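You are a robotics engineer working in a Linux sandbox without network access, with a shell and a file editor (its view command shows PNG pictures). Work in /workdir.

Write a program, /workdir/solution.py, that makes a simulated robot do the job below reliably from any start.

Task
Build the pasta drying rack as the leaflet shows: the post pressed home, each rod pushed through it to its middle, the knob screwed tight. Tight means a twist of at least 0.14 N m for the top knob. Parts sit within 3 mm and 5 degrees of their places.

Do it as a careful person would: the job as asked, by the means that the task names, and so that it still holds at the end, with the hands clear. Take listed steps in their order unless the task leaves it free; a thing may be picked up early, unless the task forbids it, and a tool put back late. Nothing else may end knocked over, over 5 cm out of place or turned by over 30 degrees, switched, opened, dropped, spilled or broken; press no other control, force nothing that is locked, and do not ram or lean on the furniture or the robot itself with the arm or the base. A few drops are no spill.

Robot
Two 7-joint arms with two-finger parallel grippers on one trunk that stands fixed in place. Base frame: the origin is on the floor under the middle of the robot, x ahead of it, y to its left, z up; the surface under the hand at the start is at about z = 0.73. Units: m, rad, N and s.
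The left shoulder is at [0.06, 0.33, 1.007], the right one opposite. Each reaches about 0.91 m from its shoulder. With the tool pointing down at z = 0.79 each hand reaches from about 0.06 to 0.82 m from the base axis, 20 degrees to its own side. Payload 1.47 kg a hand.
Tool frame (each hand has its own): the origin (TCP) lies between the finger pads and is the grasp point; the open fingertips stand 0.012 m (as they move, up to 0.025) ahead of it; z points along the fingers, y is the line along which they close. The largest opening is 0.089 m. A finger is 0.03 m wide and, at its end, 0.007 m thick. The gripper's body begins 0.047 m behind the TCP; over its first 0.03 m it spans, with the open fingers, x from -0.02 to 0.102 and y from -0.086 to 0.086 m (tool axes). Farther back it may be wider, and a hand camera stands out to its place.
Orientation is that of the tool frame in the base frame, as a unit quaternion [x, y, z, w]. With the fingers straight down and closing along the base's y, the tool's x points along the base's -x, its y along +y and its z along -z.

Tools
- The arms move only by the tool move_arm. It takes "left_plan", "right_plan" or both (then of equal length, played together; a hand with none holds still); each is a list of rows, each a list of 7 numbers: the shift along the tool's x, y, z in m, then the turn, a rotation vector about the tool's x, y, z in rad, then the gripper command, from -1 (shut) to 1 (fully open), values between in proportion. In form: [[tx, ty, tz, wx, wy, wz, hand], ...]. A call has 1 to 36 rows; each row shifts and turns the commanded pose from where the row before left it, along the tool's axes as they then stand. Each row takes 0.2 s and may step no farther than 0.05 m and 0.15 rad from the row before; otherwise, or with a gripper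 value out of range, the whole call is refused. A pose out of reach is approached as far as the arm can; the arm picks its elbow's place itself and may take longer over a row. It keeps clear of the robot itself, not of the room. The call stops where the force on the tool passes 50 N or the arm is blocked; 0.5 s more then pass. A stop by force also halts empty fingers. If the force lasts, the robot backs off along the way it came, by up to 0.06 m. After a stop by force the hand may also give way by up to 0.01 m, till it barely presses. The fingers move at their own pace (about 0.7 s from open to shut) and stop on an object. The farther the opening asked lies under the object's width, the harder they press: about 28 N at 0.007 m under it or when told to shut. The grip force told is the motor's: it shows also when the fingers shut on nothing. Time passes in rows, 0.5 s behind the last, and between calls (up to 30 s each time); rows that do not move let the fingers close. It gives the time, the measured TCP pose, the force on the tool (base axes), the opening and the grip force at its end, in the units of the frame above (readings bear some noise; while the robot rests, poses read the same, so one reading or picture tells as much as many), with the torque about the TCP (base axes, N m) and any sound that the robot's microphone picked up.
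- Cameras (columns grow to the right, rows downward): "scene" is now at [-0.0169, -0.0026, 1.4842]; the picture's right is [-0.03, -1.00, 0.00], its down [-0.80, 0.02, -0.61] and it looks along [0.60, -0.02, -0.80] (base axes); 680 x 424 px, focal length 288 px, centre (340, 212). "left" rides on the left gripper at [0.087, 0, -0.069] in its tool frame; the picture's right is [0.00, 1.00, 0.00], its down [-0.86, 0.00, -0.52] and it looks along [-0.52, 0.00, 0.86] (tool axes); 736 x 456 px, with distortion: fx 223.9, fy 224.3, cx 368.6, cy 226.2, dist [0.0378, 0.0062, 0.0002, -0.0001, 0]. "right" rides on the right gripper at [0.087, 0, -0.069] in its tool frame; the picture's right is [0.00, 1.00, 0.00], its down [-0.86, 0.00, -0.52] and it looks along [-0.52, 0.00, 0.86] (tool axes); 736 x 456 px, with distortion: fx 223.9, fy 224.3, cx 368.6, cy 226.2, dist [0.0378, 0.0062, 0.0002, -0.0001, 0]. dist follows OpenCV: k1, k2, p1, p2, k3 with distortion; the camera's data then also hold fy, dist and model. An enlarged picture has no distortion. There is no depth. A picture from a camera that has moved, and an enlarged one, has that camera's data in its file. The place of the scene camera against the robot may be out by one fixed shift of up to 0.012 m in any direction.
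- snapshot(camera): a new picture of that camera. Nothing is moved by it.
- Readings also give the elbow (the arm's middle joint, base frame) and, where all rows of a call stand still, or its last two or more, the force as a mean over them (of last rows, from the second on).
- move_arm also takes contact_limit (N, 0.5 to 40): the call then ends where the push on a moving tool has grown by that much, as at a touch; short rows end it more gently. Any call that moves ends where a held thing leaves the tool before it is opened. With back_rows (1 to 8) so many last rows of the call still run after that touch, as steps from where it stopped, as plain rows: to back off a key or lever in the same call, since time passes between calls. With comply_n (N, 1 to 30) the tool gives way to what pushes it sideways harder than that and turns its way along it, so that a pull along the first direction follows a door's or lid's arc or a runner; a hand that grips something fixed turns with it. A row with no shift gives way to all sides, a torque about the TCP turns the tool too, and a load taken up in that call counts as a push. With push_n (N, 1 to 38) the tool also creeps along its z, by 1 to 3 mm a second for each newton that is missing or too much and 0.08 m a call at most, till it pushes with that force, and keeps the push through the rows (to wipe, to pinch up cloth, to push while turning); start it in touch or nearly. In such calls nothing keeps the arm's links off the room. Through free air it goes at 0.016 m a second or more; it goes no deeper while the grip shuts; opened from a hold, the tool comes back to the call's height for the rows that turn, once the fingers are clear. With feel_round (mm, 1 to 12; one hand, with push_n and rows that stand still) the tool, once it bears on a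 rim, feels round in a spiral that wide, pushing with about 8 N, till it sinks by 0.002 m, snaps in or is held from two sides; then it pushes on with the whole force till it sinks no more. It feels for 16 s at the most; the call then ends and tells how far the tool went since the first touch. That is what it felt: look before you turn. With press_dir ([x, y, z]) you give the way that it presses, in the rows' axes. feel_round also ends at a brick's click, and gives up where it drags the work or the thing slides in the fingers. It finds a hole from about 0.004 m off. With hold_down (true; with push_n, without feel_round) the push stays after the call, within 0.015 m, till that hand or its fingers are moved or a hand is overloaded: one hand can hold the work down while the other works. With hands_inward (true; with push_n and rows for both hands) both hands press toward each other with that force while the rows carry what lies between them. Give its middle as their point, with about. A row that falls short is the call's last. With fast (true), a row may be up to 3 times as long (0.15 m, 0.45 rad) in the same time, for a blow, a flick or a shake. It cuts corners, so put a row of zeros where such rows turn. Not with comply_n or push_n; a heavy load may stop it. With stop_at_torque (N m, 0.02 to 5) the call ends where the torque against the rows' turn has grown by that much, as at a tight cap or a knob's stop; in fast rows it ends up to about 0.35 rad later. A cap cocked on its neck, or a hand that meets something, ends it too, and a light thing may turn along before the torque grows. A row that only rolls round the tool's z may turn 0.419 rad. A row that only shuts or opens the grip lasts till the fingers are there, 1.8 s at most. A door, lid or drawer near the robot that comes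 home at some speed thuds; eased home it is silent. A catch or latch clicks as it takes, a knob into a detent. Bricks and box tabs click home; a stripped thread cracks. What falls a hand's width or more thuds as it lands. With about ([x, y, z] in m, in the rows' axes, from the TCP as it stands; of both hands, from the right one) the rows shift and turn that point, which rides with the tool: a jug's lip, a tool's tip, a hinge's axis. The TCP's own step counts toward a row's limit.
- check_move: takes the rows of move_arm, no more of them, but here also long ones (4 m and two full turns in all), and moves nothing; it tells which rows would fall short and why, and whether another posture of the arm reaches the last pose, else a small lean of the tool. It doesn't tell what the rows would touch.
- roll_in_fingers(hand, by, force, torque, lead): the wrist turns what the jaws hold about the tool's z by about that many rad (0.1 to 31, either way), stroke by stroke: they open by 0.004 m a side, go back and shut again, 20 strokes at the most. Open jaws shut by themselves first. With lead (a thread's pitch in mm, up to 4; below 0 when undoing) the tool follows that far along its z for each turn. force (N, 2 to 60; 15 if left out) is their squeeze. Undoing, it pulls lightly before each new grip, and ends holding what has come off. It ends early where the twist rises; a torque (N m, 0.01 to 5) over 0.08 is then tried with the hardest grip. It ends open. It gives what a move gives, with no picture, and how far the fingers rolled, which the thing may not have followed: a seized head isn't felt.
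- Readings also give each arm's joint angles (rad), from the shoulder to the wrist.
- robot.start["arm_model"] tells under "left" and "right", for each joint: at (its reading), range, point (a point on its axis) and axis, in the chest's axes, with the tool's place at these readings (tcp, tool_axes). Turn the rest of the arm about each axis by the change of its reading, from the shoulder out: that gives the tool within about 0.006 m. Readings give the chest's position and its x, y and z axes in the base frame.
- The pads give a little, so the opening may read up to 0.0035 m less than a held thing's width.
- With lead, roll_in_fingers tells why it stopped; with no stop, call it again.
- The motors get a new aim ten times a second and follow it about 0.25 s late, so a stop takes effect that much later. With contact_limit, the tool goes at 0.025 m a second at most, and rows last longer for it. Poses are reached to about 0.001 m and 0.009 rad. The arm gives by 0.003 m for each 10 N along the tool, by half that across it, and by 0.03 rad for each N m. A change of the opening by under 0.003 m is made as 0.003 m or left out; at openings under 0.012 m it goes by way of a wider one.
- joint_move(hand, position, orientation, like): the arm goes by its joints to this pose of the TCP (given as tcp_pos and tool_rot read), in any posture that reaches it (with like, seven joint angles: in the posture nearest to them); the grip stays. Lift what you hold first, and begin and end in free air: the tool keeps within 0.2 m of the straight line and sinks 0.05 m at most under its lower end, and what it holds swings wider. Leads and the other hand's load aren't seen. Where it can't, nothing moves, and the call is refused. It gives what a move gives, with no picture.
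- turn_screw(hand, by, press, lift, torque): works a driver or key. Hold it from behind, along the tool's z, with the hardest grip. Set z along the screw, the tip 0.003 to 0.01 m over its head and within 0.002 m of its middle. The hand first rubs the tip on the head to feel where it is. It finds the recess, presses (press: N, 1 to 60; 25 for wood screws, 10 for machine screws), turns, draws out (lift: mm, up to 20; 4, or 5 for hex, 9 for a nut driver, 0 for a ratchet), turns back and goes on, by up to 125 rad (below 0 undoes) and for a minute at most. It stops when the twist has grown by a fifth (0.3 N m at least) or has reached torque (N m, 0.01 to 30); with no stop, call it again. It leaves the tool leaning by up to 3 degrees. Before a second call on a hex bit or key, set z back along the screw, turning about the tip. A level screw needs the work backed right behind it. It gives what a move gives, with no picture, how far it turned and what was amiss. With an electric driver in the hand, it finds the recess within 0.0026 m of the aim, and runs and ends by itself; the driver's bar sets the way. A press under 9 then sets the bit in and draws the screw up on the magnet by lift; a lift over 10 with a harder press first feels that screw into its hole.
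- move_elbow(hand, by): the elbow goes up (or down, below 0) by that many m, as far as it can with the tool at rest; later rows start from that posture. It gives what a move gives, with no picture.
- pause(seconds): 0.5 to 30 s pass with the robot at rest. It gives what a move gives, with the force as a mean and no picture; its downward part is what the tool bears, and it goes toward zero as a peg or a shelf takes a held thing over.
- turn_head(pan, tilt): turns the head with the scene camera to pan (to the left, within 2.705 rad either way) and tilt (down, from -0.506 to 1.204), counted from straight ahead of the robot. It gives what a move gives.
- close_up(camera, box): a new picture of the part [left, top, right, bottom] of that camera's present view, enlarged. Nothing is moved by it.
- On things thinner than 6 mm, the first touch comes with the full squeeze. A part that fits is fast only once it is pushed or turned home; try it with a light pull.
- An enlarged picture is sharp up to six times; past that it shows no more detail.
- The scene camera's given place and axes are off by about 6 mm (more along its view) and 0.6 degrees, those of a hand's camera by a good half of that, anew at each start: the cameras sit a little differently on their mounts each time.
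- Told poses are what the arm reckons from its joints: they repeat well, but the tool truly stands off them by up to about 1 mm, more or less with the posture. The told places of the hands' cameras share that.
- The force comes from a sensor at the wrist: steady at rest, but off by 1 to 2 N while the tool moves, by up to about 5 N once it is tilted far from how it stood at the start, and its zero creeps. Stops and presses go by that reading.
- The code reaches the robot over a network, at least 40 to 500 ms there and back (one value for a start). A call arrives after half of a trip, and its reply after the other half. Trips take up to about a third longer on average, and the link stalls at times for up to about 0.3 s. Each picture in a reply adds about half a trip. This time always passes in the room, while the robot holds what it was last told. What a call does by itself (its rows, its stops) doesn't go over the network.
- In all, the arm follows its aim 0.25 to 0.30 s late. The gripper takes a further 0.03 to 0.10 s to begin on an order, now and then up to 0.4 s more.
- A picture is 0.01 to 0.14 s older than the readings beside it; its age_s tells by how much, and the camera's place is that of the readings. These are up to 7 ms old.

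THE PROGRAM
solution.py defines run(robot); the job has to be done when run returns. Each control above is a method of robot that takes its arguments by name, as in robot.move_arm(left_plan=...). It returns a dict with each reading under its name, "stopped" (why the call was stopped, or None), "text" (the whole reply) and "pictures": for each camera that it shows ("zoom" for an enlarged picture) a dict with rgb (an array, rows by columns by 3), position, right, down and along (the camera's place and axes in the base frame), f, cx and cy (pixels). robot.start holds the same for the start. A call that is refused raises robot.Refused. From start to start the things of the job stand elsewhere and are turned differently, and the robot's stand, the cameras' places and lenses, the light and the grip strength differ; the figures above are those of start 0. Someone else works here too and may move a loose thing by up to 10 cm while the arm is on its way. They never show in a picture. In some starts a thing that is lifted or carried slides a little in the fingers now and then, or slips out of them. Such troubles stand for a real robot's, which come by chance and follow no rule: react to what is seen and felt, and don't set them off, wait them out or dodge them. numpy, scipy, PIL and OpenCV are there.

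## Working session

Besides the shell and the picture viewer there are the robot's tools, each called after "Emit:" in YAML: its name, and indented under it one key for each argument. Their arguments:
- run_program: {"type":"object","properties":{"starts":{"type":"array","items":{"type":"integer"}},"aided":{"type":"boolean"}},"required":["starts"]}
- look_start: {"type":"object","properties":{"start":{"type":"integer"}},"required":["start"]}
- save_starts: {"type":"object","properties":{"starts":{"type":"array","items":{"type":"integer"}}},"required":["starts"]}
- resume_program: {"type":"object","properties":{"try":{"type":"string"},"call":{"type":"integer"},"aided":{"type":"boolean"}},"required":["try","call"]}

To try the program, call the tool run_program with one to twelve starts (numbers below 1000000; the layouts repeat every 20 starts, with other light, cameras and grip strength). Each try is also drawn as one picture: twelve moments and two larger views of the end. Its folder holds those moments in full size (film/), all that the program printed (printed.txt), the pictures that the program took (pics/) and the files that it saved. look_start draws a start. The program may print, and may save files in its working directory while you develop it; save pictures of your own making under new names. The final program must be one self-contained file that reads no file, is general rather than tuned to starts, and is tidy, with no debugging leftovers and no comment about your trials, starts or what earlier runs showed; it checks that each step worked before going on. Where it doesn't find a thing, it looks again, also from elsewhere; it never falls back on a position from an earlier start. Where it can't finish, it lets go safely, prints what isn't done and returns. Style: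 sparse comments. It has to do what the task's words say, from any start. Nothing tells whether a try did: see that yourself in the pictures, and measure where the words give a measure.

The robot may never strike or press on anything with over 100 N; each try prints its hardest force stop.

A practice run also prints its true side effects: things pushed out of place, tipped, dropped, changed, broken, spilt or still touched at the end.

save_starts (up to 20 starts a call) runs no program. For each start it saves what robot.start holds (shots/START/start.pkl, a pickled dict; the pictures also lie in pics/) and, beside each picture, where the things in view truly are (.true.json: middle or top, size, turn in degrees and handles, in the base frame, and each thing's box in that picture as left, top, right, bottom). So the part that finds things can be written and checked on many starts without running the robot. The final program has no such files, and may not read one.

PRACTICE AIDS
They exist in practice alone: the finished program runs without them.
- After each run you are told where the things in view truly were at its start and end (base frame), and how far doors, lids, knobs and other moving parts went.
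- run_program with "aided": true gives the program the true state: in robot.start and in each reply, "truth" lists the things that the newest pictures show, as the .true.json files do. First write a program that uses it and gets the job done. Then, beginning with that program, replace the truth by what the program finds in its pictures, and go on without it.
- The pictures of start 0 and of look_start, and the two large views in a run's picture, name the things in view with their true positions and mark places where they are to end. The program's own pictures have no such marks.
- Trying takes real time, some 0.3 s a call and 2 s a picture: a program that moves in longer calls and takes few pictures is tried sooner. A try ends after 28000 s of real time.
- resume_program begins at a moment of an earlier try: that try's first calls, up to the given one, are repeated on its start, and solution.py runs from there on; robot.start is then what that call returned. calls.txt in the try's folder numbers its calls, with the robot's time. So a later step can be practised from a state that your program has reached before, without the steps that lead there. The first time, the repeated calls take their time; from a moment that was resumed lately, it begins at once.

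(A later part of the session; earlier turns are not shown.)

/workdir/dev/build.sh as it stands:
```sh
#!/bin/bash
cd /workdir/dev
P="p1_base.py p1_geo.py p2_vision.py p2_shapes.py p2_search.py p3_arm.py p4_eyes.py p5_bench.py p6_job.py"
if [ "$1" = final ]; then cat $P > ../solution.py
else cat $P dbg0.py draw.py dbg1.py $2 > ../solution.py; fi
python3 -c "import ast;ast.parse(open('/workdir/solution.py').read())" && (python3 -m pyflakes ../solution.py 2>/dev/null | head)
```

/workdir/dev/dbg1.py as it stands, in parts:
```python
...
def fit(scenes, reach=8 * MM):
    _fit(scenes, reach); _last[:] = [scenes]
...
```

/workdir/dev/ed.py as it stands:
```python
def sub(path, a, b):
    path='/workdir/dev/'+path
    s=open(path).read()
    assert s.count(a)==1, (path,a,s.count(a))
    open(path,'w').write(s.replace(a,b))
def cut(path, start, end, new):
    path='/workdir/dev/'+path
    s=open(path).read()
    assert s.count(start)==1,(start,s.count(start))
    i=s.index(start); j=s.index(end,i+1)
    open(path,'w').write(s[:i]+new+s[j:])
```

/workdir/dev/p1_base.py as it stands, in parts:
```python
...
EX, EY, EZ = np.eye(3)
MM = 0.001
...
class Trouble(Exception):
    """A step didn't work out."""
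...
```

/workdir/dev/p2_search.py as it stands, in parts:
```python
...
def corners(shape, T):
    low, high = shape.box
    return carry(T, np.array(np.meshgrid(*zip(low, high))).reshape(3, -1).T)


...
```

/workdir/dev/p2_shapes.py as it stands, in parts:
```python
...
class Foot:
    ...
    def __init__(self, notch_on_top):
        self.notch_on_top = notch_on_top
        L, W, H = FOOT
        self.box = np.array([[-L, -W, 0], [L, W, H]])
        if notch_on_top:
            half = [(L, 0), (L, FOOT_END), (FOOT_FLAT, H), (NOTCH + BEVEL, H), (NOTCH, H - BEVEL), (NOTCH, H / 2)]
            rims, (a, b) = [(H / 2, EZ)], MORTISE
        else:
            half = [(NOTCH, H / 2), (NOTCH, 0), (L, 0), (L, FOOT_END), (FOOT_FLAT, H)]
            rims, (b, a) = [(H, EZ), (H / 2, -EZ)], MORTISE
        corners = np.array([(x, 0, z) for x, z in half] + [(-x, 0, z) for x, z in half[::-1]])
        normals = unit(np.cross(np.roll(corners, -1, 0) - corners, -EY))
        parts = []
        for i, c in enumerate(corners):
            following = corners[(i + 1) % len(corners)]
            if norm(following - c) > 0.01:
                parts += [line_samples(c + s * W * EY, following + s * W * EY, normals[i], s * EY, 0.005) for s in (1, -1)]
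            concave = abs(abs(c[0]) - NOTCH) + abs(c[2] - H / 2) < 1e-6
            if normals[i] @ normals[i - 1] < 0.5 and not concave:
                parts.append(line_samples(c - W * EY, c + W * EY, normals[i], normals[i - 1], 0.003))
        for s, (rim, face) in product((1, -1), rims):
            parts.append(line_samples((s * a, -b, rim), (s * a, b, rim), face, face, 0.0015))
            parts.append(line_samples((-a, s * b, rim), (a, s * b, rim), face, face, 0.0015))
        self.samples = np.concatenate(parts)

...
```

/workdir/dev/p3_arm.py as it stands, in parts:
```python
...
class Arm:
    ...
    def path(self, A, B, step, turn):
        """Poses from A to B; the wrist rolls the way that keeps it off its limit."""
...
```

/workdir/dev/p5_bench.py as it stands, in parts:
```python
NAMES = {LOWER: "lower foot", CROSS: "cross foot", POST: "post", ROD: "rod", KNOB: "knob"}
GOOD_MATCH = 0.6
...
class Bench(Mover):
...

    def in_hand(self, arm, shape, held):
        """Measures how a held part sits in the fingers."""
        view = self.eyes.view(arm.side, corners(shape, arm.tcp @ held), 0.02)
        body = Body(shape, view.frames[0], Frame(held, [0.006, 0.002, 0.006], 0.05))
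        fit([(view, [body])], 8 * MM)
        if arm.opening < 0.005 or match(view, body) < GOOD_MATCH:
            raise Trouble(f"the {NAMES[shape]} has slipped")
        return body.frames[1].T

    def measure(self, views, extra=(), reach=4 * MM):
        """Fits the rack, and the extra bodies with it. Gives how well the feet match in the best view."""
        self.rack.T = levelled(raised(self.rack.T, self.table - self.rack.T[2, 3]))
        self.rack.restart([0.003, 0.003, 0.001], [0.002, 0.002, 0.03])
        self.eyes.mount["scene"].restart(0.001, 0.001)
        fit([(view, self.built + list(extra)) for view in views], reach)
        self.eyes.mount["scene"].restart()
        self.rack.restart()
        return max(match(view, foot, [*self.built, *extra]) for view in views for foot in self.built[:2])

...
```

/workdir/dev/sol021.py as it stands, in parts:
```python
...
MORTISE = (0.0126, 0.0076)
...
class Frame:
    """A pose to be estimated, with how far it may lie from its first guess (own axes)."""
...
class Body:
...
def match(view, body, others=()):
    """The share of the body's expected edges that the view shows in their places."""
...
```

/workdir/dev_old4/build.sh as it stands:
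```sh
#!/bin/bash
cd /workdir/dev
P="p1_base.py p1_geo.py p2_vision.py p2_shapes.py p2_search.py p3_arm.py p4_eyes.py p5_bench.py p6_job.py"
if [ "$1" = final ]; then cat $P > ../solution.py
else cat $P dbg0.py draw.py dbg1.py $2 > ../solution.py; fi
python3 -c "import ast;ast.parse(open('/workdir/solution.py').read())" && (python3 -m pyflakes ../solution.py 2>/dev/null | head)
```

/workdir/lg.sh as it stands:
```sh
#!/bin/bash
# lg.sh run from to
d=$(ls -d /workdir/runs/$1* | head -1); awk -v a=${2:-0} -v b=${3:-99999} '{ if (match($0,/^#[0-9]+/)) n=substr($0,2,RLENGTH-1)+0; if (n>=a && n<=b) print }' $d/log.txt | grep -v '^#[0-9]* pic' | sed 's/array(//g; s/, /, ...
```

View /workdir/m.png

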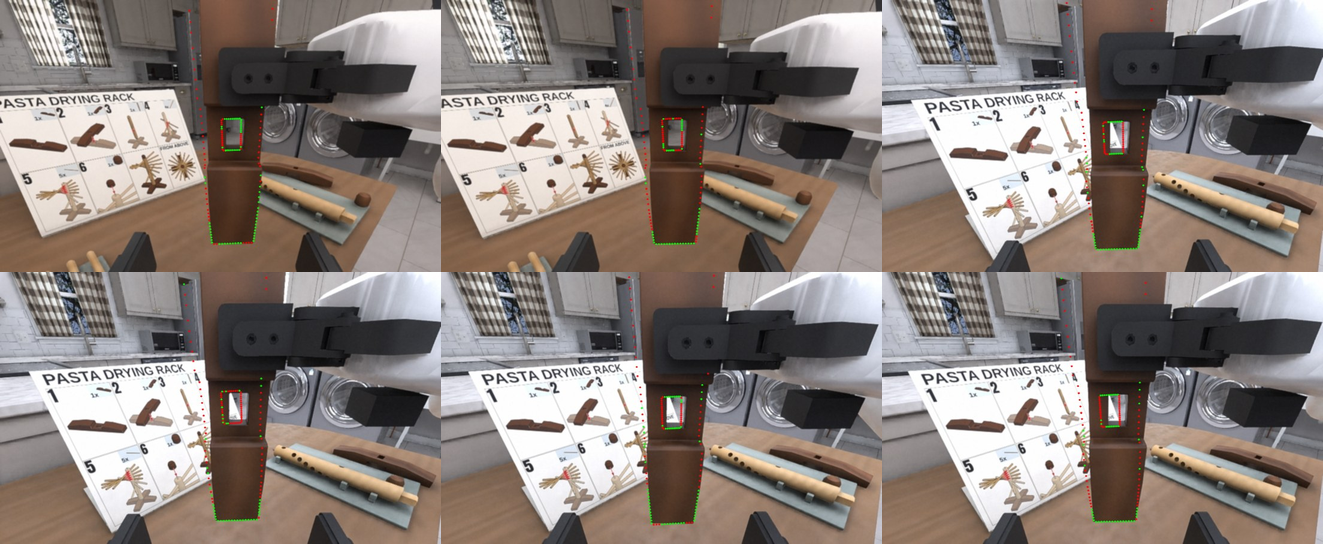

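```bash
cd /workdir; python3 - <<'E'
import sys; sys.path.insert(0,'dev')
from ed import *
sub('p2_shapes.py','[(H / 2, EZ)], MORTISE','[(H / 2, EZ), (0, -EZ)], MORTISE')
cut('p5_bench.py','    def in_hand(','    def measure(','''    def in_hand(self, arm, shape, held):
        """Measures how a part sits in or before the fingers."""
        view = self.eyes.view(arm.side, corners(shape, arm.tcp @ held), 0.02)
        for doubt in (1, 2) if arm.opening > 0.005 else ():
            body = Body(shape, view.frames[0], Frame(held, 0.005 * doubt, 0.05 * doubt))
            fit([(view, [body])], 8 * MM * doubt)
            if match(view, body) > GOOD_MATCH + 0.15 * (2 - doubt):
                return body.frames[1].T
        raise Trouble(f"the {NAMES[shape]} has slipped")

''')
E
grep -h -B1 "inhand" runs/02[13]_*/log.txt | grep -v "^--" | paste - - | sed 's/  */ /g' | awk '{print}' | sort -t'[' -k4 | head -12; dev/build.sh dev
```

```text
 in hand [ 0.06 -1.63 1.25 -0.13 0.02 0.02]	 d015 inhand [[0.63]]
 in hand [ 3.88 -0.42 2.92 0.72 -1.51 0.39]	 d020 inhand [[0.66]]
 in hand [ 0.52 -0.03 -0.89 0.1 -1.14 -0.77]	 d004 inhand [[0.71]]
 in hand [-1.55 -0.91 -1.5 0.57 -1.37 0.44]	 d002 inhand [[0.75]]
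 in hand [ 0.26 -0.75 -0.02 -0.41 -0. -0. ]	 d066 inhand [[0.76]]
 in hand [ 3.05 -2.86 -0.67 0.77 0.21 -0.33]	 d002 inhand [[0.78]]
 in hand [ 0.12 0.92 0.1 -0.63 -0.03 -0. ]	 d061 inhand [[0.79]]
 in hand [ 0.8 0.59 -5.27 0.32 0.69 0. ]	 d137 inhand [[0.81]]
 in hand [ 2.02 -1.02 0.13 0.49 0.42 -0.32]	 d004 inhand [[0.81]]
 in hand [-2.45 -0.8 1.6 0.39 -1.03 -0.02]	 d007 inhand [[0.81]]
 in hand [-0.93 -3.34 -1.43 -1.31 0.27 1.72]	 d008 inhand [[0.82]]
 in hand [ 2.07 0.81 -0.69 -0.45 0.99 -0.19]	 d002 inhand [[0.83]]
```

Emit:
run_program:
  starts: [46,47,50,52,53,56,57,58,40,41,43,59]
  aided: true

```text
start 46: the program ran to its end; ended at 1508 s after 704 calls; force stops 0; side effects: none; picture: runs/026_start46/film.png
truly, at the start (base frame, m): lower rack foot middle [0.569, 0.055, 0.745], turned -95.0 degrees; notched cross foot middle [0.469, -0.363, 0.75], turned -90.0 degrees; drying rod middle [0.54, 0.464, 0.754], turned 0.0 degrees; drying rod middle [0.54, 0.434, 0.754], turned 0.0 degrees; drying rod middle [0.54, 0.404, 0.754], turned 0.0 degrees; drying rod middle [0.54, 0.374, 0.754], turned 0.0 degrees; drying rod middle [0.54, 0.344, 0.754], turned 0.0 degrees; drying rod middle [0.54, 0.314, 0.754], turned 0.0 degrees; drying rod middle [0.54, 0.286, 0.754], turned 0.0 degrees; drying rod middle [0.54, 0.254, 0.754], turned 0.0 degrees; drying rod middle [0.54, 0.224, 0.754], turned 0.0 degrees; drilled post middle [0.558, -0.207, 0.762], turned -90.0 degrees; top knob middle [0.581, -0.265, 0.753], turned -2.0 degrees; rod board middle [0.54, 0.345, 0.741], turned -90.0 degrees; post board middle [0.555, -0.245, 0.744], turned -90.0 degrees
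truly, at the end (base frame, m): lower rack foot middle [0.526, 0.029, 0.745], turned 18.0 degrees; notched cross foot middle [0.526, 0.029, 0.745], turned -162.0 degrees; drying rod middle [0.526, 0.029, 1.038], turned 100.0 degrees; drying rod middle [0.527, 0.028, 1.018], turned 78.0 degrees; drying rod middle [0.526, 0.028, 0.999], turned 58.0 degrees; drying rod middle [0.526, 0.029, 0.979], turned 38.0 degrees; drying rod middle [0.526, 0.029, 0.96], turned 18.0 degrees; drying rod middle [0.526, 0.029, 0.94], turned -1.0 degrees; drying rod middle [0.526, 0.029, 0.921], turned -22.0 degrees; drying rod middle [0.526, 0.029, 0.901], turned -42.0 degrees; drying rod middle [0.527, 0.028, 0.882], turned -62.0 degrees; drilled post middle [0.526, 0.029, 0.903], turned -162.0 degrees; top knob middle [0.526, 0.029, 1.076], turned -46.0 degrees; rod board middle [0.54, 0.344, 0.741], turned -90.0 degrees; post board middle [0.555, -0.245, 0.744], turned -90.0 degrees
the rack is built

start 47: the program ran to its end; ended at 1292 s after 696 calls; force stops 0; side effects: none; picture: runs/026_start47/film.png
truly, at the start (base frame, m): lower rack foot middle [0.52, -0.096, 0.745], turned -89.0 degrees; notched cross foot middle [0.516, -0.421, 0.753], turned -90.0 degrees; drying rod middle [0.49, 0.364, 0.754], turned 0.0 degrees; drying rod middle [0.49, 0.334, 0.754], turned 0.0 degrees; drying rod middle [0.49, 0.304, 0.754], turned 0.0 degrees; drying rod middle [0.49, 0.274, 0.754], turned 0.0 degrees; drying rod middle [0.49, 0.244, 0.754], turned 0.0 degrees; drying rod middle [0.49, 0.214, 0.754], turned 0.0 degrees; drying rod middle [0.49, 0.186, 0.754], turned 0.0 degrees; drying rod middle [0.49, 0.154, 0.754], turned 0.0 degrees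; drying rod middle [0.49, 0.124, 0.754], turned 0.0 degrees; drilled post middle [0.479, -0.328, 0.762], turned -90.0 degrees; top knob middle [0.349, -0.452, 0.753], turned -105.0 degrees; rod board middle [0.49, 0.245, 0.741], turned -90.0 degrees; post board middle [0.476, -0.366, 0.744], turned -90.0 degrees
truly, at the end (base frame, m): lower rack foot middle [0.495, -0.066, 0.745], turned -165.0 degrees; notched cross foot middle [0.495, -0.066, 0.745], turned -165.0 degrees; drying rod middle [0.495, -0.065, 1.038], turned 97.0 degrees; drying rod middle [0.495, -0.066, 1.018], turned 74.0 degrees; drying rod middle [0.495, -0.067, 0.999], turned 55.0 degrees; drying rod middle [0.495, -0.066, 0.979], turned 36.0 degrees; drying rod middle [0.495, -0.066, 0.96], turned 14.0 degrees; drying rod middle [0.494, -0.066, 0.94], turned -6.0 degrees; drying rod middle [0.496, -0.066, 0.921], turned -25.0 degrees; drying rod middle [0.496, -0.067, 0.901], turned -44.0 degrees; drying rod middle [0.496, -0.067, 0.882], turned -65.0 degrees; drilled post middle [0.495, -0.066, 0.903], turned -165.0 degrees; top knob middle [0.495, -0.066, 1.076], turned -119.0 degrees; post board middle [0.476, -0.366, 0.744], turned -90.0 degrees; rod board middle [0.49, 0.245, 0.741], turned -90.0 degrees
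the rack is built

start 50: the program ran to its end; ended at 1169 s after 678 calls; force stops 0; side effects: none; picture: runs/026_start50/film.png
truly, at the start (base frame, m): lower rack foot middle [0.622, -0.063, 0.745], turned -86.0 degrees; notched cross foot middle [0.645, -0.4, 0.753], turned -90.0 degrees; drying rod middle [0.59, 0.364, 0.754], turned 0.0 degrees; drying rod middle [0.59, 0.334, 0.754], turned 0.0 degrees; drying rod middle [0.59, 0.304, 0.754], turned 0.0 degrees; drying rod middle [0.59, 0.274, 0.754], turned 0.0 degrees; drying rod middle [0.59, 0.244, 0.754], turned 0.0 degrees; drying rod middle [0.59, 0.214, 0.754], turned 0.0 degrees; drying rod middle [0.59, 0.186, 0.754], turned 0.0 degrees; drying rod middle [0.59, 0.154, 0.754], turned 0.0 degrees; drying rod middle [0.59, 0.124, 0.754], turned 0.0 degrees; drilled post middle [0.608, -0.307, 0.762], turned -90.0 degrees; top knob middle [0.66, -0.479, 0.745], turned -152.0 degrees; post board middle [0.605, -0.345, 0.744], turned -90.0 degrees; rod board middle [0.59, 0.245, 0.741], turned -90.0 degrees
truly, at the end (base frame, m): lower rack foot middle [0.554, -0.054, 0.745], turned -165.0 degrees; notched cross foot middle [0.554, -0.054, 0.745], turned -164.0 degrees; drying rod middle [0.554, -0.055, 1.038], turned 97.0 degrees; drying rod middle [0.553, -0.055, 1.018], turned 76.0 degrees; drying rod middle [0.553, -0.055, 0.999], turned 56.0 degrees; drying rod middle [0.553, -0.055, 0.979], turned 36.0 degrees; drying rod middle [0.553, -0.054, 0.96], turned 16.0 degrees; drying rod middle [0.553, -0.054, 0.94], turned -4.0 degrees; drying rod middle [0.553, -0.054, 0.921], turned -24.0 degrees; drying rod middle [0.554, -0.054, 0.901], turned -44.0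 degrees; drying rod middle [0.553, -0.054, 0.882], turned -64.0 degrees; drilled post middle [0.554, -0.054, 0.903], turned -165.0 degrees; top knob middle [0.554, -0.054, 1.076], turned -175.0 degrees; post board middle [0.605, -0.345, 0.744], turned -90.0 degrees; rod board middle [0.59, 0.244, 0.741], turned -90.0 degrees
the rack is built

start 52: the program ran to its end; ended at 1265 s after 788 calls; force stops 0; side effects: pasta knob on the floor; picture: runs/026_start52/film.png
truly, at the start (base frame, m): lower rack foot middle [0.64, -0.055, 0.745], turned -92.0 degrees; notched cross foot middle [0.679, -0.447, 0.753], turned 70.0 degrees; drying rod middle [0.59, 0.364, 0.754], turned 0.0 degrees; drying rod middle [0.59, 0.334, 0.754], turned 0.0 degrees; drying rod middle [0.59, 0.304, 0.754], turned 0.0 degrees; drying rod middle [0.59, 0.274, 0.754], turned 0.0 degrees; drying rod middle [0.59, 0.244, 0.754], turned 0.0 degrees; drying rod middle [0.59, 0.214, 0.754], turned 0.0 degrees; drying rod middle [0.59, 0.186, 0.754], turned 0.0 degrees; drying rod middle [0.59, 0.154, 0.754], turned 0.0 degrees; drying rod middle [0.59, 0.124, 0.754], turned 0.0 degrees; drilled post middle [0.597, -0.318, 0.762], turned -89.0 degrees; top knob middle [0.475, -0.377, 0.753], turned -41.0 degrees; rod board middle [0.59, 0.245, 0.741], turned -90.0 degrees; post board middle [0.595, -0.356, 0.744], turned -89.0 degrees
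truly, at the end (base frame, m): lower rack foot middle [0.546, -0.073, 0.745], turned -164.0 degrees; notched cross foot middle [0.546, -0.073, 0.745], turned 17.0 degrees; drying rod middle [0.546, -0.074, 1.038], turned 96.0 degrees; drying rod middle [0.545, -0.074, 1.018], turned 76.0 degrees; drying rod middle [0.546, -0.072, 0.999], turned 56.0 degrees; drying rod middle [0.546, -0.073, 0.979], turned 36.0 degrees; drying rod middle [0.546, -0.072, 0.96], turned 16.0 degrees; drying rod middle [0.546, -0.073, 0.94], turned -3.0 degrees; drying rod middle [0.545, -0.072, 0.921], turned -22.0 degrees; drying rod middle [0.546, -0.073, 0.901], turned -42.0 degrees; drying rod middle [0.546, -0.072, 0.882], turned -63.0 degrees; drilled post middle [0.546, -0.073, 0.903], turned -164.0 degrees; top knob middle [0.719, -1.05, 0.016], turned -8.0 degrees; post board middle [0.595, -0.356, 0.744], turned -89.0 degrees; rod board middle [0.59, 0.245, 0.741], turned -90.0 degrees
screw the knob tight: the right hand fell short by 0.252 m (stopped in row 18 (right hand): the held thing left the tool; the commanded pose is now the measured one)
screw the knob tight: no knob could be picked up
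screw the knob tight: no knob could be picked up
screw the knob tight: no knob could be picked up
screw the knob tight: no knob could be picked up
screw the knob tight: no knob could be picked up
screw the knob tight: no knob could be picked up
not done: screw the knob tight, look the rack over

start 53: the program ran to its end; ended at 2415 s after 1216 calls; force stops 0; side effects: none; picture: runs/026_start53/film.png
truly, at the start (base frame, m): lower rack foot middle [0.693, -0.042, 0.745], turned -89.0 degrees; notched cross foot middle [0.708, -0.476, 0.751], turned -73.0 degrees; drying rod middle [0.64, 0.364, 0.754], turned 0.0 degrees; drying rod middle [0.64, 0.334, 0.754], turned 0.0 degrees; drying rod middle [0.64, 0.304, 0.754], turned 0.0 degrees; drying rod middle [0.64, 0.274, 0.754], turned 0.0 degrees; drying rod middle [0.64, 0.244, 0.754], turned 0.0 degrees; drying rod middle [0.64, 0.214, 0.754], turned 0.0 degrees; drying rod middle [0.64, 0.186, 0.754], turned 0.0 degrees; drying rod middle [0.64, 0.154, 0.754], turned 0.0 degrees; drying rod middle [0.64, 0.124, 0.754], turned 0.0 degrees; drilled post middle [0.647, -0.315, 0.762], turned -91.0 degrees; top knob middle [0.492, -0.441, 0.753], turned 142.0 degrees; rod board middle [0.64, 0.245, 0.741], turned -90.0 degrees; post board middle [0.643, -0.353, 0.744], turned -91.0 degrees
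truly, at the end (base frame, m): lower rack foot middle [0.693, -0.042, 0.745], turned -89.0 degrees; notched cross foot middle [0.708, -0.476, 0.751], turned -73.0 degrees; drying rod middle [0.64, 0.364, 0.754], turned 0.0 degrees; drying rod middle [0.64, 0.334, 0.754], turned 0.0 degrees; drying rod middle [0.64, 0.304, 0.754], turned 0.0 degrees; drying rod middle [0.64, 0.274, 0.754], turned 0.0 degrees; drying rod middle [0.64, 0.244, 0.754], turned 0.0 degrees; drying rod middle [0.64, 0.214, 0.754], turned 0.0 degrees; drying rod middle [0.64, 0.186, 0.754], turned 0.0 degrees; drying rod middle [0.64, 0.154, 0.754], turned 0.0 degrees; drying rod middle [0.64, 0.124, 0.754], turned 0.0 degrees; drilled post middle [0.647, -0.315, 0.762], turned -91.0 degrees; top knob middle [0.492, -0.441, 0.753], turned 142.0 degrees; post board middle [0.643, -0.353, 0.744], turned -91.0 degrees
lay the lower foot: no lower foot could be picked up
lay the lower foot: no lower foot could be picked up
lay the lower foot: no lower foot could be picked up
lay the lower foot: no lower foot could be picked up
lay the lower foot: no lower foot could be picked up
lay the lower foot: no lower foot could be picked up
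lay the lower foot: no lower foot could be picked up
not done: lay the lower foot, fit the cross foot, stand the post in the feet, press the post home, rod 1, rod 2, rod 3, rod 4, rod 5, rod 6, rod 7, rod 8, rod 9, check the rods, check the post, screw the knob tight, look the rack over

start 56: the program ran to its end; ended at 496 s after 366 calls; force stops 0; side effects: none; picture: runs/026_start56/film.png
truly, at the start (base frame, m): lower rack foot middle [0.667, -0.165, 0.745], turned -95.0 degrees; notched cross foot middle [0.584, -0.5, 0.753], turned 107.0 degrees; drying rod middle [0.64, 0.264, 0.754], turned 0.0 degrees; drying rod middle [0.64, 0.234, 0.754], turned 0.0 degrees; drying rod middle [0.64, 0.204, 0.754], turned 0.0 degrees; drying rod middle [0.64, 0.174, 0.754], turned 0.0 degrees; drying rod middle [0.64, 0.144, 0.754], turned 0.0 degrees; drying rod middle [0.64, 0.114, 0.754], turned 0.0 degrees; drying rod middle [0.64, 0.086, 0.754], turned 0.0 degrees; drying rod middle [0.64, 0.054, 0.754], turned 0.0 degrees; drying rod middle [0.64, 0.024, 0.754], turned 0.0 degrees; drilled post middle [0.658, -0.407, 0.762], turned -90.0 degrees; top knob middle [0.488, -0.353, 0.753], turned -12.0 degrees
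truly, at the end (base frame, m): lower rack foot middle [0.581, -0.17, 0.745], turned -5.0 degrees; notched cross foot middle [0.581, -0.17, 0.745], turned 175.0 degrees; drying rod middle [0.64, 0.264, 0.754], turned 0.0 degrees; drying rod middle [0.64, 0.234, 0.754], turned 0.0 degrees; drying rod middle [0.64, 0.204, 0.754], turned 0.0 degrees; drying rod middle [0.64, 0.174, 0.754], turned 0.0 degrees; drying rod middle [0.64, 0.144, 0.754], turned 0.0 degrees; drying rod middle [0.64, 0.114, 0.754], turned 0.0 degrees; drying rod middle [0.64, 0.086, 0.754], turned 0.0 degrees; drying rod middle [0.64, 0.054, 0.754], turned 0.0 degrees; drying rod middle [0.566, -0.018, 0.868], turned 95.0 degrees; drilled post middle [0.581, -0.17, 0.903], turned -3.0 degrees; top knob middle [0.488, -0.353, 0.753], turned -12.0 degrees; post board middle [0.655, -0.445, 0.744], turned -90.0 degrees
rod 1: the rod is not where it was left
rod 1: the rod is not where it was left
rod 1: the rod is not where it was left
rod 1: the rod is not where it was left
rod 1: the rod is not where it was left
rod 1: the rod is not where it was left
rod 1: the rod is not where it was left
not done: rod 1, rod 2, rod 3, rod 4, rod 5, rod 6, rod 7, rod 8, rod 9, check the rods, check the post, screw the knob tight, look the rack over

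start 57: the program ran to its end; ended at 1297 s after 708 calls; force stops 0; side effects: none; picture: runs/026_start57/film.png
truly, at the start (base frame, m): lower rack foot middle [0.56, -0.045, 0.745], turned -101.0 degrees; notched cross foot middle [0.595, -0.4, 0.753], turned -90.0 degrees; drying rod middle [0.54, 0.364, 0.754], turned 0.0 degrees; drying rod middle [0.54, 0.334, 0.754], turned 0.0 degrees; drying rod middle [0.54, 0.304, 0.754], turned 0.0 degrees; drying rod middle [0.54, 0.274, 0.754], turned 0.0 degrees; drying rod middle [0.54, 0.244, 0.754], turned 0.0 degrees; drying rod middle [0.54, 0.214, 0.754], turned 0.0 degrees; drying rod middle [0.54, 0.186, 0.754], turned 0.0 degrees; drying rod middle [0.54, 0.154, 0.754], turned 0.0 degrees; drying rod middle [0.54, 0.124, 0.754], turned 0.0 degrees; drilled post middle [0.558, -0.307, 0.762], turned -90.0 degrees; top knob middle [0.488, -0.483, 0.745], turned 154.0 degrees; rod board middle [0.54, 0.245, 0.741], turned -90.0 degrees; post board middle [0.555, -0.345, 0.744], turned -90.0 degrees
truly, at the end (base frame, m): lower rack foot middle [0.509, -0.055, 0.745], turned 13.0 degrees; notched cross foot middle [0.509, -0.055, 0.745], turned -166.0 degrees; drying rod middle [0.509, -0.055, 1.038], turned 95.0 degrees; drying rod middle [0.509, -0.055, 1.018], turned 73.0 degrees; drying rod middle [0.51, -0.055, 0.999], turned 53.0 degrees; drying rod middle [0.51, -0.055, 0.979], turned 34.0 degrees; drying rod middle [0.509, -0.055, 0.96], turned 14.0 degrees; drying rod middle [0.509, -0.055, 0.94], turned -6.0 degrees; drying rod middle [0.509, -0.055, 0.921], turned -26.0 degrees; drying rod middle [0.51, -0.055, 0.901], turned -46.0 degrees; drying rod middle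 [0.509, -0.055, 0.882], turned -67.0 degrees; drilled post middle [0.509, -0.055, 0.903], turned -166.0 degrees; top knob middle [0.509, -0.055, 1.076], turned 137.0 degrees; post board middle [0.555, -0.345, 0.744], turned -90.0 degrees; rod board middle [0.54, 0.244, 0.741], turned -90.0 degrees
the rack is built

start 58: the program ran to its end; ended at 542 s after 421 calls; force stops 1, the hardest at 82 N; side effects: none; picture: runs/026_start58/film.png
truly, at the start (base frame, m): lower rack foot middle [0.573, -0.083, 0.745], turned -89.0 degrees; notched cross foot middle [0.484, -0.529, 0.745], turned 86.0 degrees; drying rod middle [0.54, 0.314, 0.754], turned 0.0 degrees; drying rod middle [0.54, 0.284, 0.754], turned 0.0 degrees; drying rod middle [0.54, 0.254, 0.754], turned 0.0 degrees; drying rod middle [0.54, 0.224, 0.754], turned 0.0 degrees; drying rod middle [0.54, 0.194, 0.754], turned 0.0 degrees; drying rod middle [0.54, 0.164, 0.754], turned 0.0 degrees; drying rod middle [0.54, 0.136, 0.754], turned 0.0 degrees; drying rod middle [0.54, 0.104, 0.754], turned 0.0 degrees; drying rod middle [0.54, 0.074, 0.754], turned 0.0 degrees; drilled post middle [0.558, -0.357, 0.762], turned -90.0 degrees; top knob middle [0.432, -0.417, 0.753], turned 143.0 degrees; rod board middle [0.54, 0.195, 0.741], turned -90.0 degrees; post board middle [0.555, -0.395, 0.744], turned -90.0 degrees; pasta rack leaflet middle [0.87, -0.115, 0.863], turned -90.0 degrees
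truly, at the end (base frame, m): lower rack foot middle [0.507, -0.13, 0.745], turned -5.0 degrees; notched cross foot middle [0.484, -0.529, 0.745], turned 86.0 degrees; drying rod middle [0.54, 0.314, 0.754], turned 0.0 degrees; drying rod middle [0.54, 0.284, 0.754], turned 0.0 degrees; drying rod middle [0.54, 0.254, 0.754], turned 0.0 degrees; drying rod middle [0.54, 0.224, 0.754], turned 0.0 degrees; drying rod middle [0.54, 0.194, 0.754], turned 0.0 degrees; drying rod middle [0.54, 0.164, 0.754], turned 0.0 degrees; drying rod middle [0.54, 0.136, 0.754], turned 0.0 degrees; drying rod middle [0.54, 0.104, 0.754], turned 0.0 degrees; drying rod middle [0.54, 0.074, 0.754], turned 0.0 degrees; drilled post middle [0.558, -0.357, 0.762], turned -90.0 degrees; top knob middle [0.432, -0.417, 0.753], turned 143.0 degrees; post board middle [0.555, -0.395, 0.744], turned -90.0 degrees; rod board middle [0.54, 0.195, 0.741], turned -90.0 degrees
lay the lower foot: the lower foot moved while it was looked at
lay the lower foot: the lower foot moved while it was looked at
lay the lower foot: the lower foot moved while it was looked at
lay the lower foot: the right hand fell short by 0.036 m (stopped in row 6 (right hand): the held thing left the tool; the commanded pose is now the measured one)
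lay the lower foot: the lower foot moved while it was looked at
lay the lower foot: the lower foot moved while it was looked at
lay the lower foot: the lower foot moved while it was looked at
not done: lay the lower foot, fit the cross foot, stand the post in the feet, press the post home, rod 1, rod 2, rod 3, rod 4, rod 5, rod 6, rod 7, rod 8, rod 9, check the rods, check the post, screw the knob tight, look the rack over

start 40: the program ran to its end; ended at 645 s after 470 calls; force stops 0; side effects: none; picture: runs/026_start40/film.png
truly, at the start (base frame, m): lower rack foot middle [0.62, -0.104, 0.745], turned -96.0 degrees; notched cross foot middle [0.637, -0.468, 0.751], turned 111.0 degrees; drying rod middle [0.59, 0.364, 0.754], turned 0.0 degrees; drying rod middle [0.59, 0.334, 0.754], turned 0.0 degrees; drying rod middle [0.59, 0.304, 0.754], turned 0.0 degrees; drying rod middle [0.59, 0.274, 0.754], turned 0.0 degrees; drying rod middle [0.59, 0.244, 0.754], turned 0.0 degrees; drying rod middle [0.59, 0.214, 0.754], turned 0.0 degrees; drying rod middle [0.59, 0.186, 0.754], turned 0.0 degrees; drying rod middle [0.59, 0.154, 0.754], turned 0.0 degrees; drying rod middle [0.59, 0.124, 0.754], turned 0.0 degrees; drilled post middle [0.608, -0.307, 0.762], turned -90.0 degrees; top knob middle [0.426, -0.388, 0.75], turned 50.0 degrees; post board middle [0.605, -0.345, 0.744], turned -90.0 degrees; rod board middle [0.59, 0.245, 0.741], turned -90.0 degrees
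truly, at the end (base frame, m): lower rack foot middle [0.543, -0.021, 0.745], turned 175.0 degrees; notched cross foot middle [0.637, -0.468, 0.751], turned 111.0 degrees; drying rod middle [0.59, 0.364, 0.754], turned 0.0 degrees; drying rod middle [0.59, 0.334, 0.754], turned 0.0 degrees; drying rod middle [0.59, 0.304, 0.754], turned 0.0 degrees; drying rod middle [0.59, 0.274, 0.754], turned 0.0 degrees; drying rod middle [0.59, 0.244, 0.754], turned 0.0 degrees; drying rod middle [0.59, 0.214, 0.754], turned 0.0 degrees; drying rod middle [0.59, 0.186, 0.754], turned 0.0 degrees; drying rod middle [0.59, 0.154, 0.754], turned 0.0 degrees; drying rod middle [0.59, 0.124, 0.754], turned 0.0 degrees; drilled post middle [0.608, -0.307, 0.762], turned -90.0 degrees; top knob middle [0.426, -0.388, 0.75], turned 50.0 degrees; post board middle [0.605, -0.345, 0.744], turned -90.0 degrees; rod board middle [0.59, 0.245, 0.741], turned -90.0 degrees
lay the lower foot: the lower foot moved while it was looked at
lay the lower foot: the lower foot moved while it was looked at
lay the lower foot: the lower foot moved while it was looked at
lay the lower foot: the lower foot moved while it was looked at
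lay the lower foot: the lower foot moved while it was looked at
lay the lower foot: the lower foot moved while it was looked at
lay the lower foot: the lower foot moved while it was looked at
not done: lay the lower foot, fit the cross foot, stand the post in the feet, press the post home, rod 1, rod 2, rod 3, rod 4, rod 5, rod 6, rod 7, rod 8, rod 9, check the rods, check the post, screw the knob tight, look the rack over

start 41: the program ran to its end; ended at 1465 s after 715 calls; force stops 0; side effects: none; picture: runs/026_start41/film.png
truly, at the start (base frame, m): lower rack foot middle [0.477, 0.029, 0.745], turned -97.0 degrees; notched cross foot middle [0.507, -0.374, 0.751], turned -54.0 degrees; drying rod middle [0.44, 0.464, 0.754], turned 0.0 degrees; drying rod middle [0.44, 0.434, 0.754], turned 0.0 degrees; drying rod middle [0.44, 0.404, 0.754], turned 0.0 degrees; drying rod middle [0.44, 0.374, 0.754], turned 0.0 degrees; drying rod middle [0.44, 0.344, 0.754], turned 0.0 degrees; drying rod middle [0.44, 0.314, 0.754], turned 0.0 degrees; drying rod middle [0.44, 0.286, 0.754], turned 0.0 degrees; drying rod middle [0.44, 0.254, 0.754], turned 0.0 degrees; drying rod middle [0.44, 0.224, 0.754], turned 0.0 degrees; drilled post middle [0.458, -0.207, 0.762], turned -90.0 degrees; top knob middle [0.289, -0.147, 0.753], turned -88.0 degrees; rod board middle [0.44, 0.345, 0.741], turned -90.0 degrees; post board middle [0.455, -0.245, 0.744], turned -90.0 degrees; pasta rack leaflet middle [0.77, 0.035, 0.863], turned -90.0 degrees
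truly, at the end (base frame, m): lower rack foot middle [0.492, 0.031, 0.745], turned 24.0 degrees; notched cross foot middle [0.492, 0.031, 0.745], turned -155.0 degrees; drying rod middle [0.492, 0.03, 1.038], turned 103.0 degrees; drying rod middle [0.491, 0.03, 1.018], turned 85.0 degrees; drying rod middle [0.491, 0.032, 0.999], turned 65.0 degrees; drying rod middle [0.491, 0.031, 0.979], turned 45.0 degrees; drying rod middle [0.491, 0.031, 0.96], turned 25.0 degrees; drying rod middle [0.491, 0.031, 0.94], turned 5.0 degrees; drying rod middle [0.491, 0.032, 0.921], turned -15.0 degrees; drying rod middle [0.491, 0.032, 0.901], turned -36.0 degrees; drying rod middle [0.491, 0.032, 0.882], turned -55.0 degrees; drilled post middle [0.492, 0.031, 0.903], turned -156.0 degrees; top knob middle [0.492, 0.031, 1.076], turned -152.0 degrees; rod board middle [0.44, 0.345, 0.741], turned -90.0 degrees; post board middle [0.455, -0.245, 0.744], turned -90.0 degrees
the rack is built

start 43: the program ran to its end; ended at 1312 s after 747 calls; force stops 0; side effects: none; picture: runs/026_start43/film.png
truly, at the start (base frame, m): lower rack foot middle [0.51, -0.071, 0.745], turned -92.0 degrees; notched cross foot middle [0.487, -0.474, 0.751], turned -166.0 degrees; drying rod middle [0.49, 0.364, 0.754], turned 0.0 degrees; drying rod middle [0.49, 0.334, 0.754], turned 0.0 degrees; drying rod middle [0.49, 0.304, 0.754], turned 0.0 degrees; drying rod middle [0.49, 0.274, 0.754], turned 0.0 degrees; drying rod middle [0.49, 0.244, 0.754], turned 0.0 degrees; drying rod middle [0.49, 0.214, 0.754], turned 0.0 degrees; drying rod middle [0.49, 0.186, 0.754], turned 0.0 degrees; drying rod middle [0.49, 0.154, 0.754], turned 0.0 degrees;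 drying rod middle [0.49, 0.124, 0.754], turned 0.0 degrees; drilled post middle [0.508, -0.307, 0.762], turned -90.0 degrees; top knob middle [0.402, -0.424, 0.753], turned -79.0 degrees; rod board middle [0.49, 0.245, 0.741], turned -90.0 degrees; post board middle [0.505, -0.345, 0.744], turned -90.0 degrees; pasta rack leaflet middle [0.82, -0.065, 0.863], turned -90.0 degrees
truly, at the end (base frame, m): lower rack foot middle [0.495, -0.051, 0.745], turned 29.0 degrees; notched cross foot middle [0.495, -0.051, 0.745], turned 28.0 degrees; drying rod middle [0.494, -0.05, 1.038], turned -69.0 degrees; drying rod middle [0.494, -0.05, 1.018], turned -90.0 degrees; drying rod middle [0.495, -0.049, 0.999], turned -110.0 degrees; drying rod middle [0.495, -0.05, 0.979], turned -130.0 degrees; drying rod middle [0.495, -0.051, 0.96], turned -150.0 degrees; drying rod middle [0.495, -0.051, 0.94], turned -170.0 degrees; drying rod middle [0.495, -0.051, 0.921], turned 170.0 degrees; drying rod middle [0.495, -0.051, 0.901], turned 150.0 degrees; drying rod middle [0.495, -0.051, 0.882], turned 130.0 degrees; drilled post middle [0.495, -0.051, 0.903], turned 29.0 degrees; top knob middle [0.495, -0.051, 1.076], turned -99.0 degrees; post board middle [0.505, -0.345, 0.744], turned -90.0 degrees; rod board middle [0.49, 0.245, 0.741], turned -90.0 degrees
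the rack is built

start 59: the program ran to its end; ended at 1164 s after 678 calls; force stops 0; side effects: none; picture: runs/026_start59/film.png
truly, at the start (base frame, m): lower rack foot middle [0.616, -0.032, 0.745], turned 97.0 degrees; notched cross foot middle [0.643, -0.417, 0.751], turned -130.0 degrees; drying rod middle [0.59, 0.414, 0.754], turned 0.0 degrees; drying rod middle [0.59, 0.384, 0.754], turned 0.0 degrees; drying rod middle [0.59, 0.354, 0.754], turned 0.0 degrees; drying rod middle [0.59, 0.324, 0.754], turned 0.0 degrees; drying rod middle [0.59, 0.294, 0.754], turned 0.0 degrees; drying rod middle [0.59, 0.264, 0.754], turned 0.0 degrees; drying rod middle [0.59, 0.236, 0.754], turned 0.0 degrees; drying rod middle [0.59, 0.204, 0.754], turned 0.0 degrees; drying rod middle [0.59, 0.174, 0.754], turned 0.0 degrees; drilled post middle [0.608, -0.257, 0.762], turned -90.0 degrees; top knob middle [0.426, -0.394, 0.75], turned -135.0 degrees; rod board middle [0.59, 0.295, 0.741], turned -90.0 degrees; post board middle [0.605, -0.295, 0.744], turned -90.0 degrees
truly, at the end (base frame, m): lower rack foot middle [0.554, -0.006, 0.745], turned 15.0 degrees; notched cross foot middle [0.554, -0.005, 0.745], turned -166.0 degrees; drying rod middle [0.554, -0.006, 1.038], turned 97.0 degrees; drying rod middle [0.554, -0.006, 1.018], turned 76.0 degrees; drying rod middle [0.554, -0.006, 0.999], turned 56.0 degrees; drying rod middle [0.554, -0.006, 0.979], turned 36.0 degrees; drying rod middle [0.553, -0.006, 0.96], turned 16.0 degrees; drying rod middle [0.553, -0.005, 0.94], turned -4.0 degrees; drying rod middle [0.554, -0.005, 0.921], turned -24.0 degrees; drying rod middle [0.554, -0.006, 0.901], turned -44.0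 degrees; drying rod middle [0.554, -0.006, 0.882], turned -64.0 degrees; drilled post middle [0.554, -0.006, 0.903], turned -165.0 degrees; top knob middle [0.554, -0.006, 1.076], turned -173.0 degrees; rod board middle [0.59, 0.294, 0.741], turned -90.0 degrees; post board middle [0.604, -0.295, 0.744], turned -90.0 degrees
the rack is built
```

```bash
cd /workdir; ./lg.sh 026_start53 0 45 210 | head -70
```

```text
== step 0 lay the lower foot after call 0 cpu 1 wall 0
#1 check ok 6
#2 t=6.2 L n=26 p=[0.3903,0.4501,1.05] F=[-0.2,0.0,0.3] T=[0.01,-0.04,0.0] op=0.0889/0.0 q=[-0.1,-0.4,-0.2,2.2,-0.1,1.4,-0.3] ey=0.33 
#3 t=8.3 joint_move L n=0 p=[0.3898,0.4502,1.0503] F=[-0.1,-0.2,-0.3] T=[0.03,-0.03,-0.01] op=0.0889/0.0 q=[0.9,-0.8,-0.9,2.2,-0.6,1.6,0.2] ey=0.50 
#4 check ok 5
#5 t=14.4 R n=25 p=[0.3902,-0.45,1.0505] F=[-0.1,0.3,-0.1] T=[-0.04,-0.01,0.0] op=0.0889/0.0 q=[0.4,-0.5,-0.6,2.2,-0.3,1.4,-0.1] ey=-0.40 
#6 t=15.8 joint_move R n=0 p=[0.3903,-0.4501,1.0501] F=[0.1,0.0,-0.2] T=[-0.01,0.02,0.0] op=0.0889/0.1 q=[0.8,-0.7,-0.8,2.2,-0.5,1.5,0.2] ey=-0.48 
 recognise lower foot far [ 0.7195 -0.4733 0.7449] axis [-0.01 -0.11 0.99] share 0.50
 d001
 recognise lower foot far [ 0.7007 -0.0344 0.7475] axis [ 0. -0. 1.] share 0.89
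 recognise lower foot far [ 0.7003 -0.0344 0.748 ] axis [ 0. -0.01 1. ] share 0.89
 recognise lower foot far [ 0.7199 -0.4735 0.7445] axis [-0.01 -0.11 0.99] share 0.49
 d002
 recognise lower foot far [ 0.5756 -0.4761 0.7531] axis [ 0.2 -0.1 0.97] share 0.20
 d003
#15 check ok 3
#16 t=31.7 R n=16 p=[0.6456,0.0163,0.9271] F=[-0.1,0.0,-0.3] T=[0.0,-0.02,-0.01] op=0.0889/0.1 q=[1.0,0.7,-0.6,1.3,0.1,1.1,2.1] ey=-0.15 
#17 t=32.9 R n=2 p=[0.6473,0.0154,0.9276] F=[-0.1,0.1,0.0] T=[-0.02,-0.01,-0.01] op=0.0889/0.1 q=[1.0,0.7,-0.6,1.3,0.1,1.1,2.1] ey=-0.15 
 recognise lower foot hand [ 0.698 -0.0368 0.7403] axis [-0.01 0. 1. ] share 0.96
 examine lower foot ([698.15,-36.81,725.3 , -0.47, -0.15, 90.84]),[ 0.698 ,-0.0368, 0.7403]))
#20 check ok 6
#21 t=41.9 R n=26 p=[0.6983,-0.0813,0.823] F=[-0.1,-0.2,0.0] T=[0.02,0.0,0.0] op=0.0889/0.1 q=[0.3,0.9,0.2,1.1,-0.2,1.1,-1.1] ey=-0.25 
#23 check ok 6
#24 t=48.8 R n=27 p=[0.6474,0.0133,0.92] F=[0.2,-0.2,0.2] T=[0.04,0.04,-0.01] op=0.0889/0.0 q=[1.0,0.7,-0.5,1.3,0.1,1.1,2.2] ey=-0.15 
 recognise lower foot hand [ 0.6982 -0.037 0.7402] axis [-0.01 -0. 1. ] share 0.96
 examine lower foot ([698.29,-37.01,725.19, -0.31, -0.37, 90.88]),[ 0.6982,-0.037 , 0.7402]))
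#27 check ok 6
#28 t=58.0 R n=26 p=[0.6992,-0.0821,0.8224] F=[0.2,0.0,-0.1] T=[-0.01,0.04,-0.02] op=0.0889/0.1 q=[0.3,0.9,0.2,1.1,-0.2,1.1,-1.1] ey=-0.25 
#30 check ok 6
#31 t=65.0 R n=27 p=[0.6472,0.0127,0.9194] F=[0.2,-0.5,-0.2] T=[0.07,0.04,0.0] op=0.0889/0.0 q=[1.0,0.7,-0.5,1.3,0.1,1.1,2.2] ey=-0.16 
 recognise lower foot hand [ 0.6981 -0.0368 0.7401] axis [-0.01 -0. 1. ] share 0.96
 examine lower foot ([698.2 ,-36.79,725.07, -0.28, -0.3 , 90.89]),[ 0.6981,-0.0368, 0.7401]))
#34 check ok 6
#35 t=73.9 R n=26 p=[0.6992,-0.0812,0.8218] F=[0.3,-0.2,0.0] T=[0.02,0.05,-0.01] op=0.0889/0.1 q=[0.3,0.9,0.2,1.1,-0.2,1.1,-1.1] ey=-0.25 
#37 check ok 6
#38 t=80.9 R n=27 p=[0.6474,0.0141,0.9198] F=[0.0,0.0,0.0] T=[-0.01,0.0,0.0] op=0.0889/0.0 q=[1.0,0.7,-0.5,1.3,0.0,1.1,2.2] ey=-0.16 
 recognise lower foot hand [ 0.6978 -0.037 0.7399] axis [-0.01 -0. 1. ] share 0.97
 examine lower foot ([697.93,-37.02,724.94, -0.3 , -0.32, 90.86]),[ 0.6978,-0.037 , 0.7399]))
#41 check ok 6
#42 t=89.9 R n=26 p=[0.6985,-0.082,0.8217] F=[0.1,-0.5,0.1] T=[0.06,0.02,0.0] op=0.0889/0.0 q=[0.2,0.9,0.2,1.1,-0.2,1.1,-1.1] ey=-0.26 
#44 check ok 6
#45 t=96.8 R n=27 p=[0.6471,0.0135,0.9191] F=[0.1,-0.6,0.1] T=[0.09,0.01,0.02] op=0.0889/0.1 q=[0.9,0.7,-0.5,1.3,0.0,1.1,2.2] ey=-0.16 
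```

```bash
cd /workdir; grep -h -A1 "TROUBLE in calibrate" runs/026_start40/log.txt runs/026_start58/log.txt | grep bad_ | cut -c1-200; grep -h "calib \[0" runs/02[3-6]*/log.txt | awk '{print}' | tr -d '[],' | awk '{m=1;k=0;for(i=2;i<=NF;i++) if($i<m){m=$i;k=i-1}; printf "%s@%d/%d ", m,k,NF-1}'; echo; grep -n "force on the tool passed" runs/026_start58/log.txt | cut -c1-400
```

```text
  d005 bad_calibrate [[0.46], [0.5], [0.55], [0.43], [0.41], [0.47], [0.18], [0.2], [0.52], [0.48], [0.16]]
  d010 bad_calibrate [[0.44], [0.55], [0.5], [0.45], [0.43], [0.48], [0.18], [0.22], [0.46], [0.46], [0.15]]
  d015 bad_calibrate [[0.44], [0.53], [0.4], [0.43], [0.42], [0.49], [0.18], [0.17], [0.3], [0.44], [0.12]]
  d020 bad_calibrate [[0.52], [0.51], [0.38], [0.39], [0.47], [0.48], [0.17], [0.21], [0.34], [0.52], [0.14]]
  d025 bad_calibrate [[0.41], [0.51], [0.46], [0.39], [0.54], [0.59], [0.15], [0.16], [0.31], [0.5], [0.17]]
  d030 bad_calibrate [[0.47], [0.57], [0.46], [0.37], [0.46], [0.58], [0.15], [0.16], [0.29], [0.42], [0.13]]
  d035 bad_calibrate [[0.52], [0.58], [0.52], [0.37], [0.48], [0.55], [0.11], [0.16], [0.32], [0.47], [0.11]]
  d005 bad_calibrate [[0.13], [0.31], [0.2], [0.43], [0.03], [0.37], [0.33], [0.25], [0.36], [0.38], [0.07]]
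  d010 bad_calibrate [[0.14], [0.32], [0.18], [0.39], [0.06], [0.29], [0.36], [0.27], [0.34], [0.45], [0.1]]
  d015 bad_calibrate [[0.15], [0.3], [0.21], [0.39], [0.05], [0.39], [0.34], [0.3], [0.33], [0.35], [0.06]]
  d024 bad_calibrate [[0.17], [0.22], [0.22], [0.31], [0.13], [0.34], [0.37], [0.25], [0.21], [0.3], [0.07]]
  d029 bad_calibrate [[0.15], [0.31], [0.19], [0.39], [0.04], [0.33], [0.37], [0.28], [0.34], [0.4], [0.04]]
  d034 bad_calibrate [[0.15], [0.34], [0.22], [0.34], [0.11], [0.29], [0.42], [0.22], [0.31], [0.36], [0.08]]
0.92@9/11 0.88@9/11 0.95@10/11 0.9@8/11 0.91@2/11 0.92@8/11 0.93@2/11 0.89@9/11 0.94@3/11 0.96@2/11 0.95@7/11 0.93@8/11 0.92@9/11 0.88@2/11 0.95@8/11 0.93@11/11 0.93@11/11 0.93@11/11 0.88@8/11 0.89@3/11 0.94@2/11 0.88@9/11 0.89@2/11 0.93@11/11 0.94@8/11 
328:#247 t=323.4  R n=2  p=[0.4735, -0.1184, 0.7849] F=[0.1, -0.5, -0.6] T=[0.06, 0.01, -0.02] op=0.0/19.8 q=[1.0, 0.3, -0.5, 2.3, 0.2, 0.6, 0.4] ey=-0.23 ['stops so far: 1, the hardest at 82 N', 'stopped in row 2 (right hand): the force on the tool passed its limit at 82 N (the readings are from after the stop); the commanded pose is now the measured one']
```

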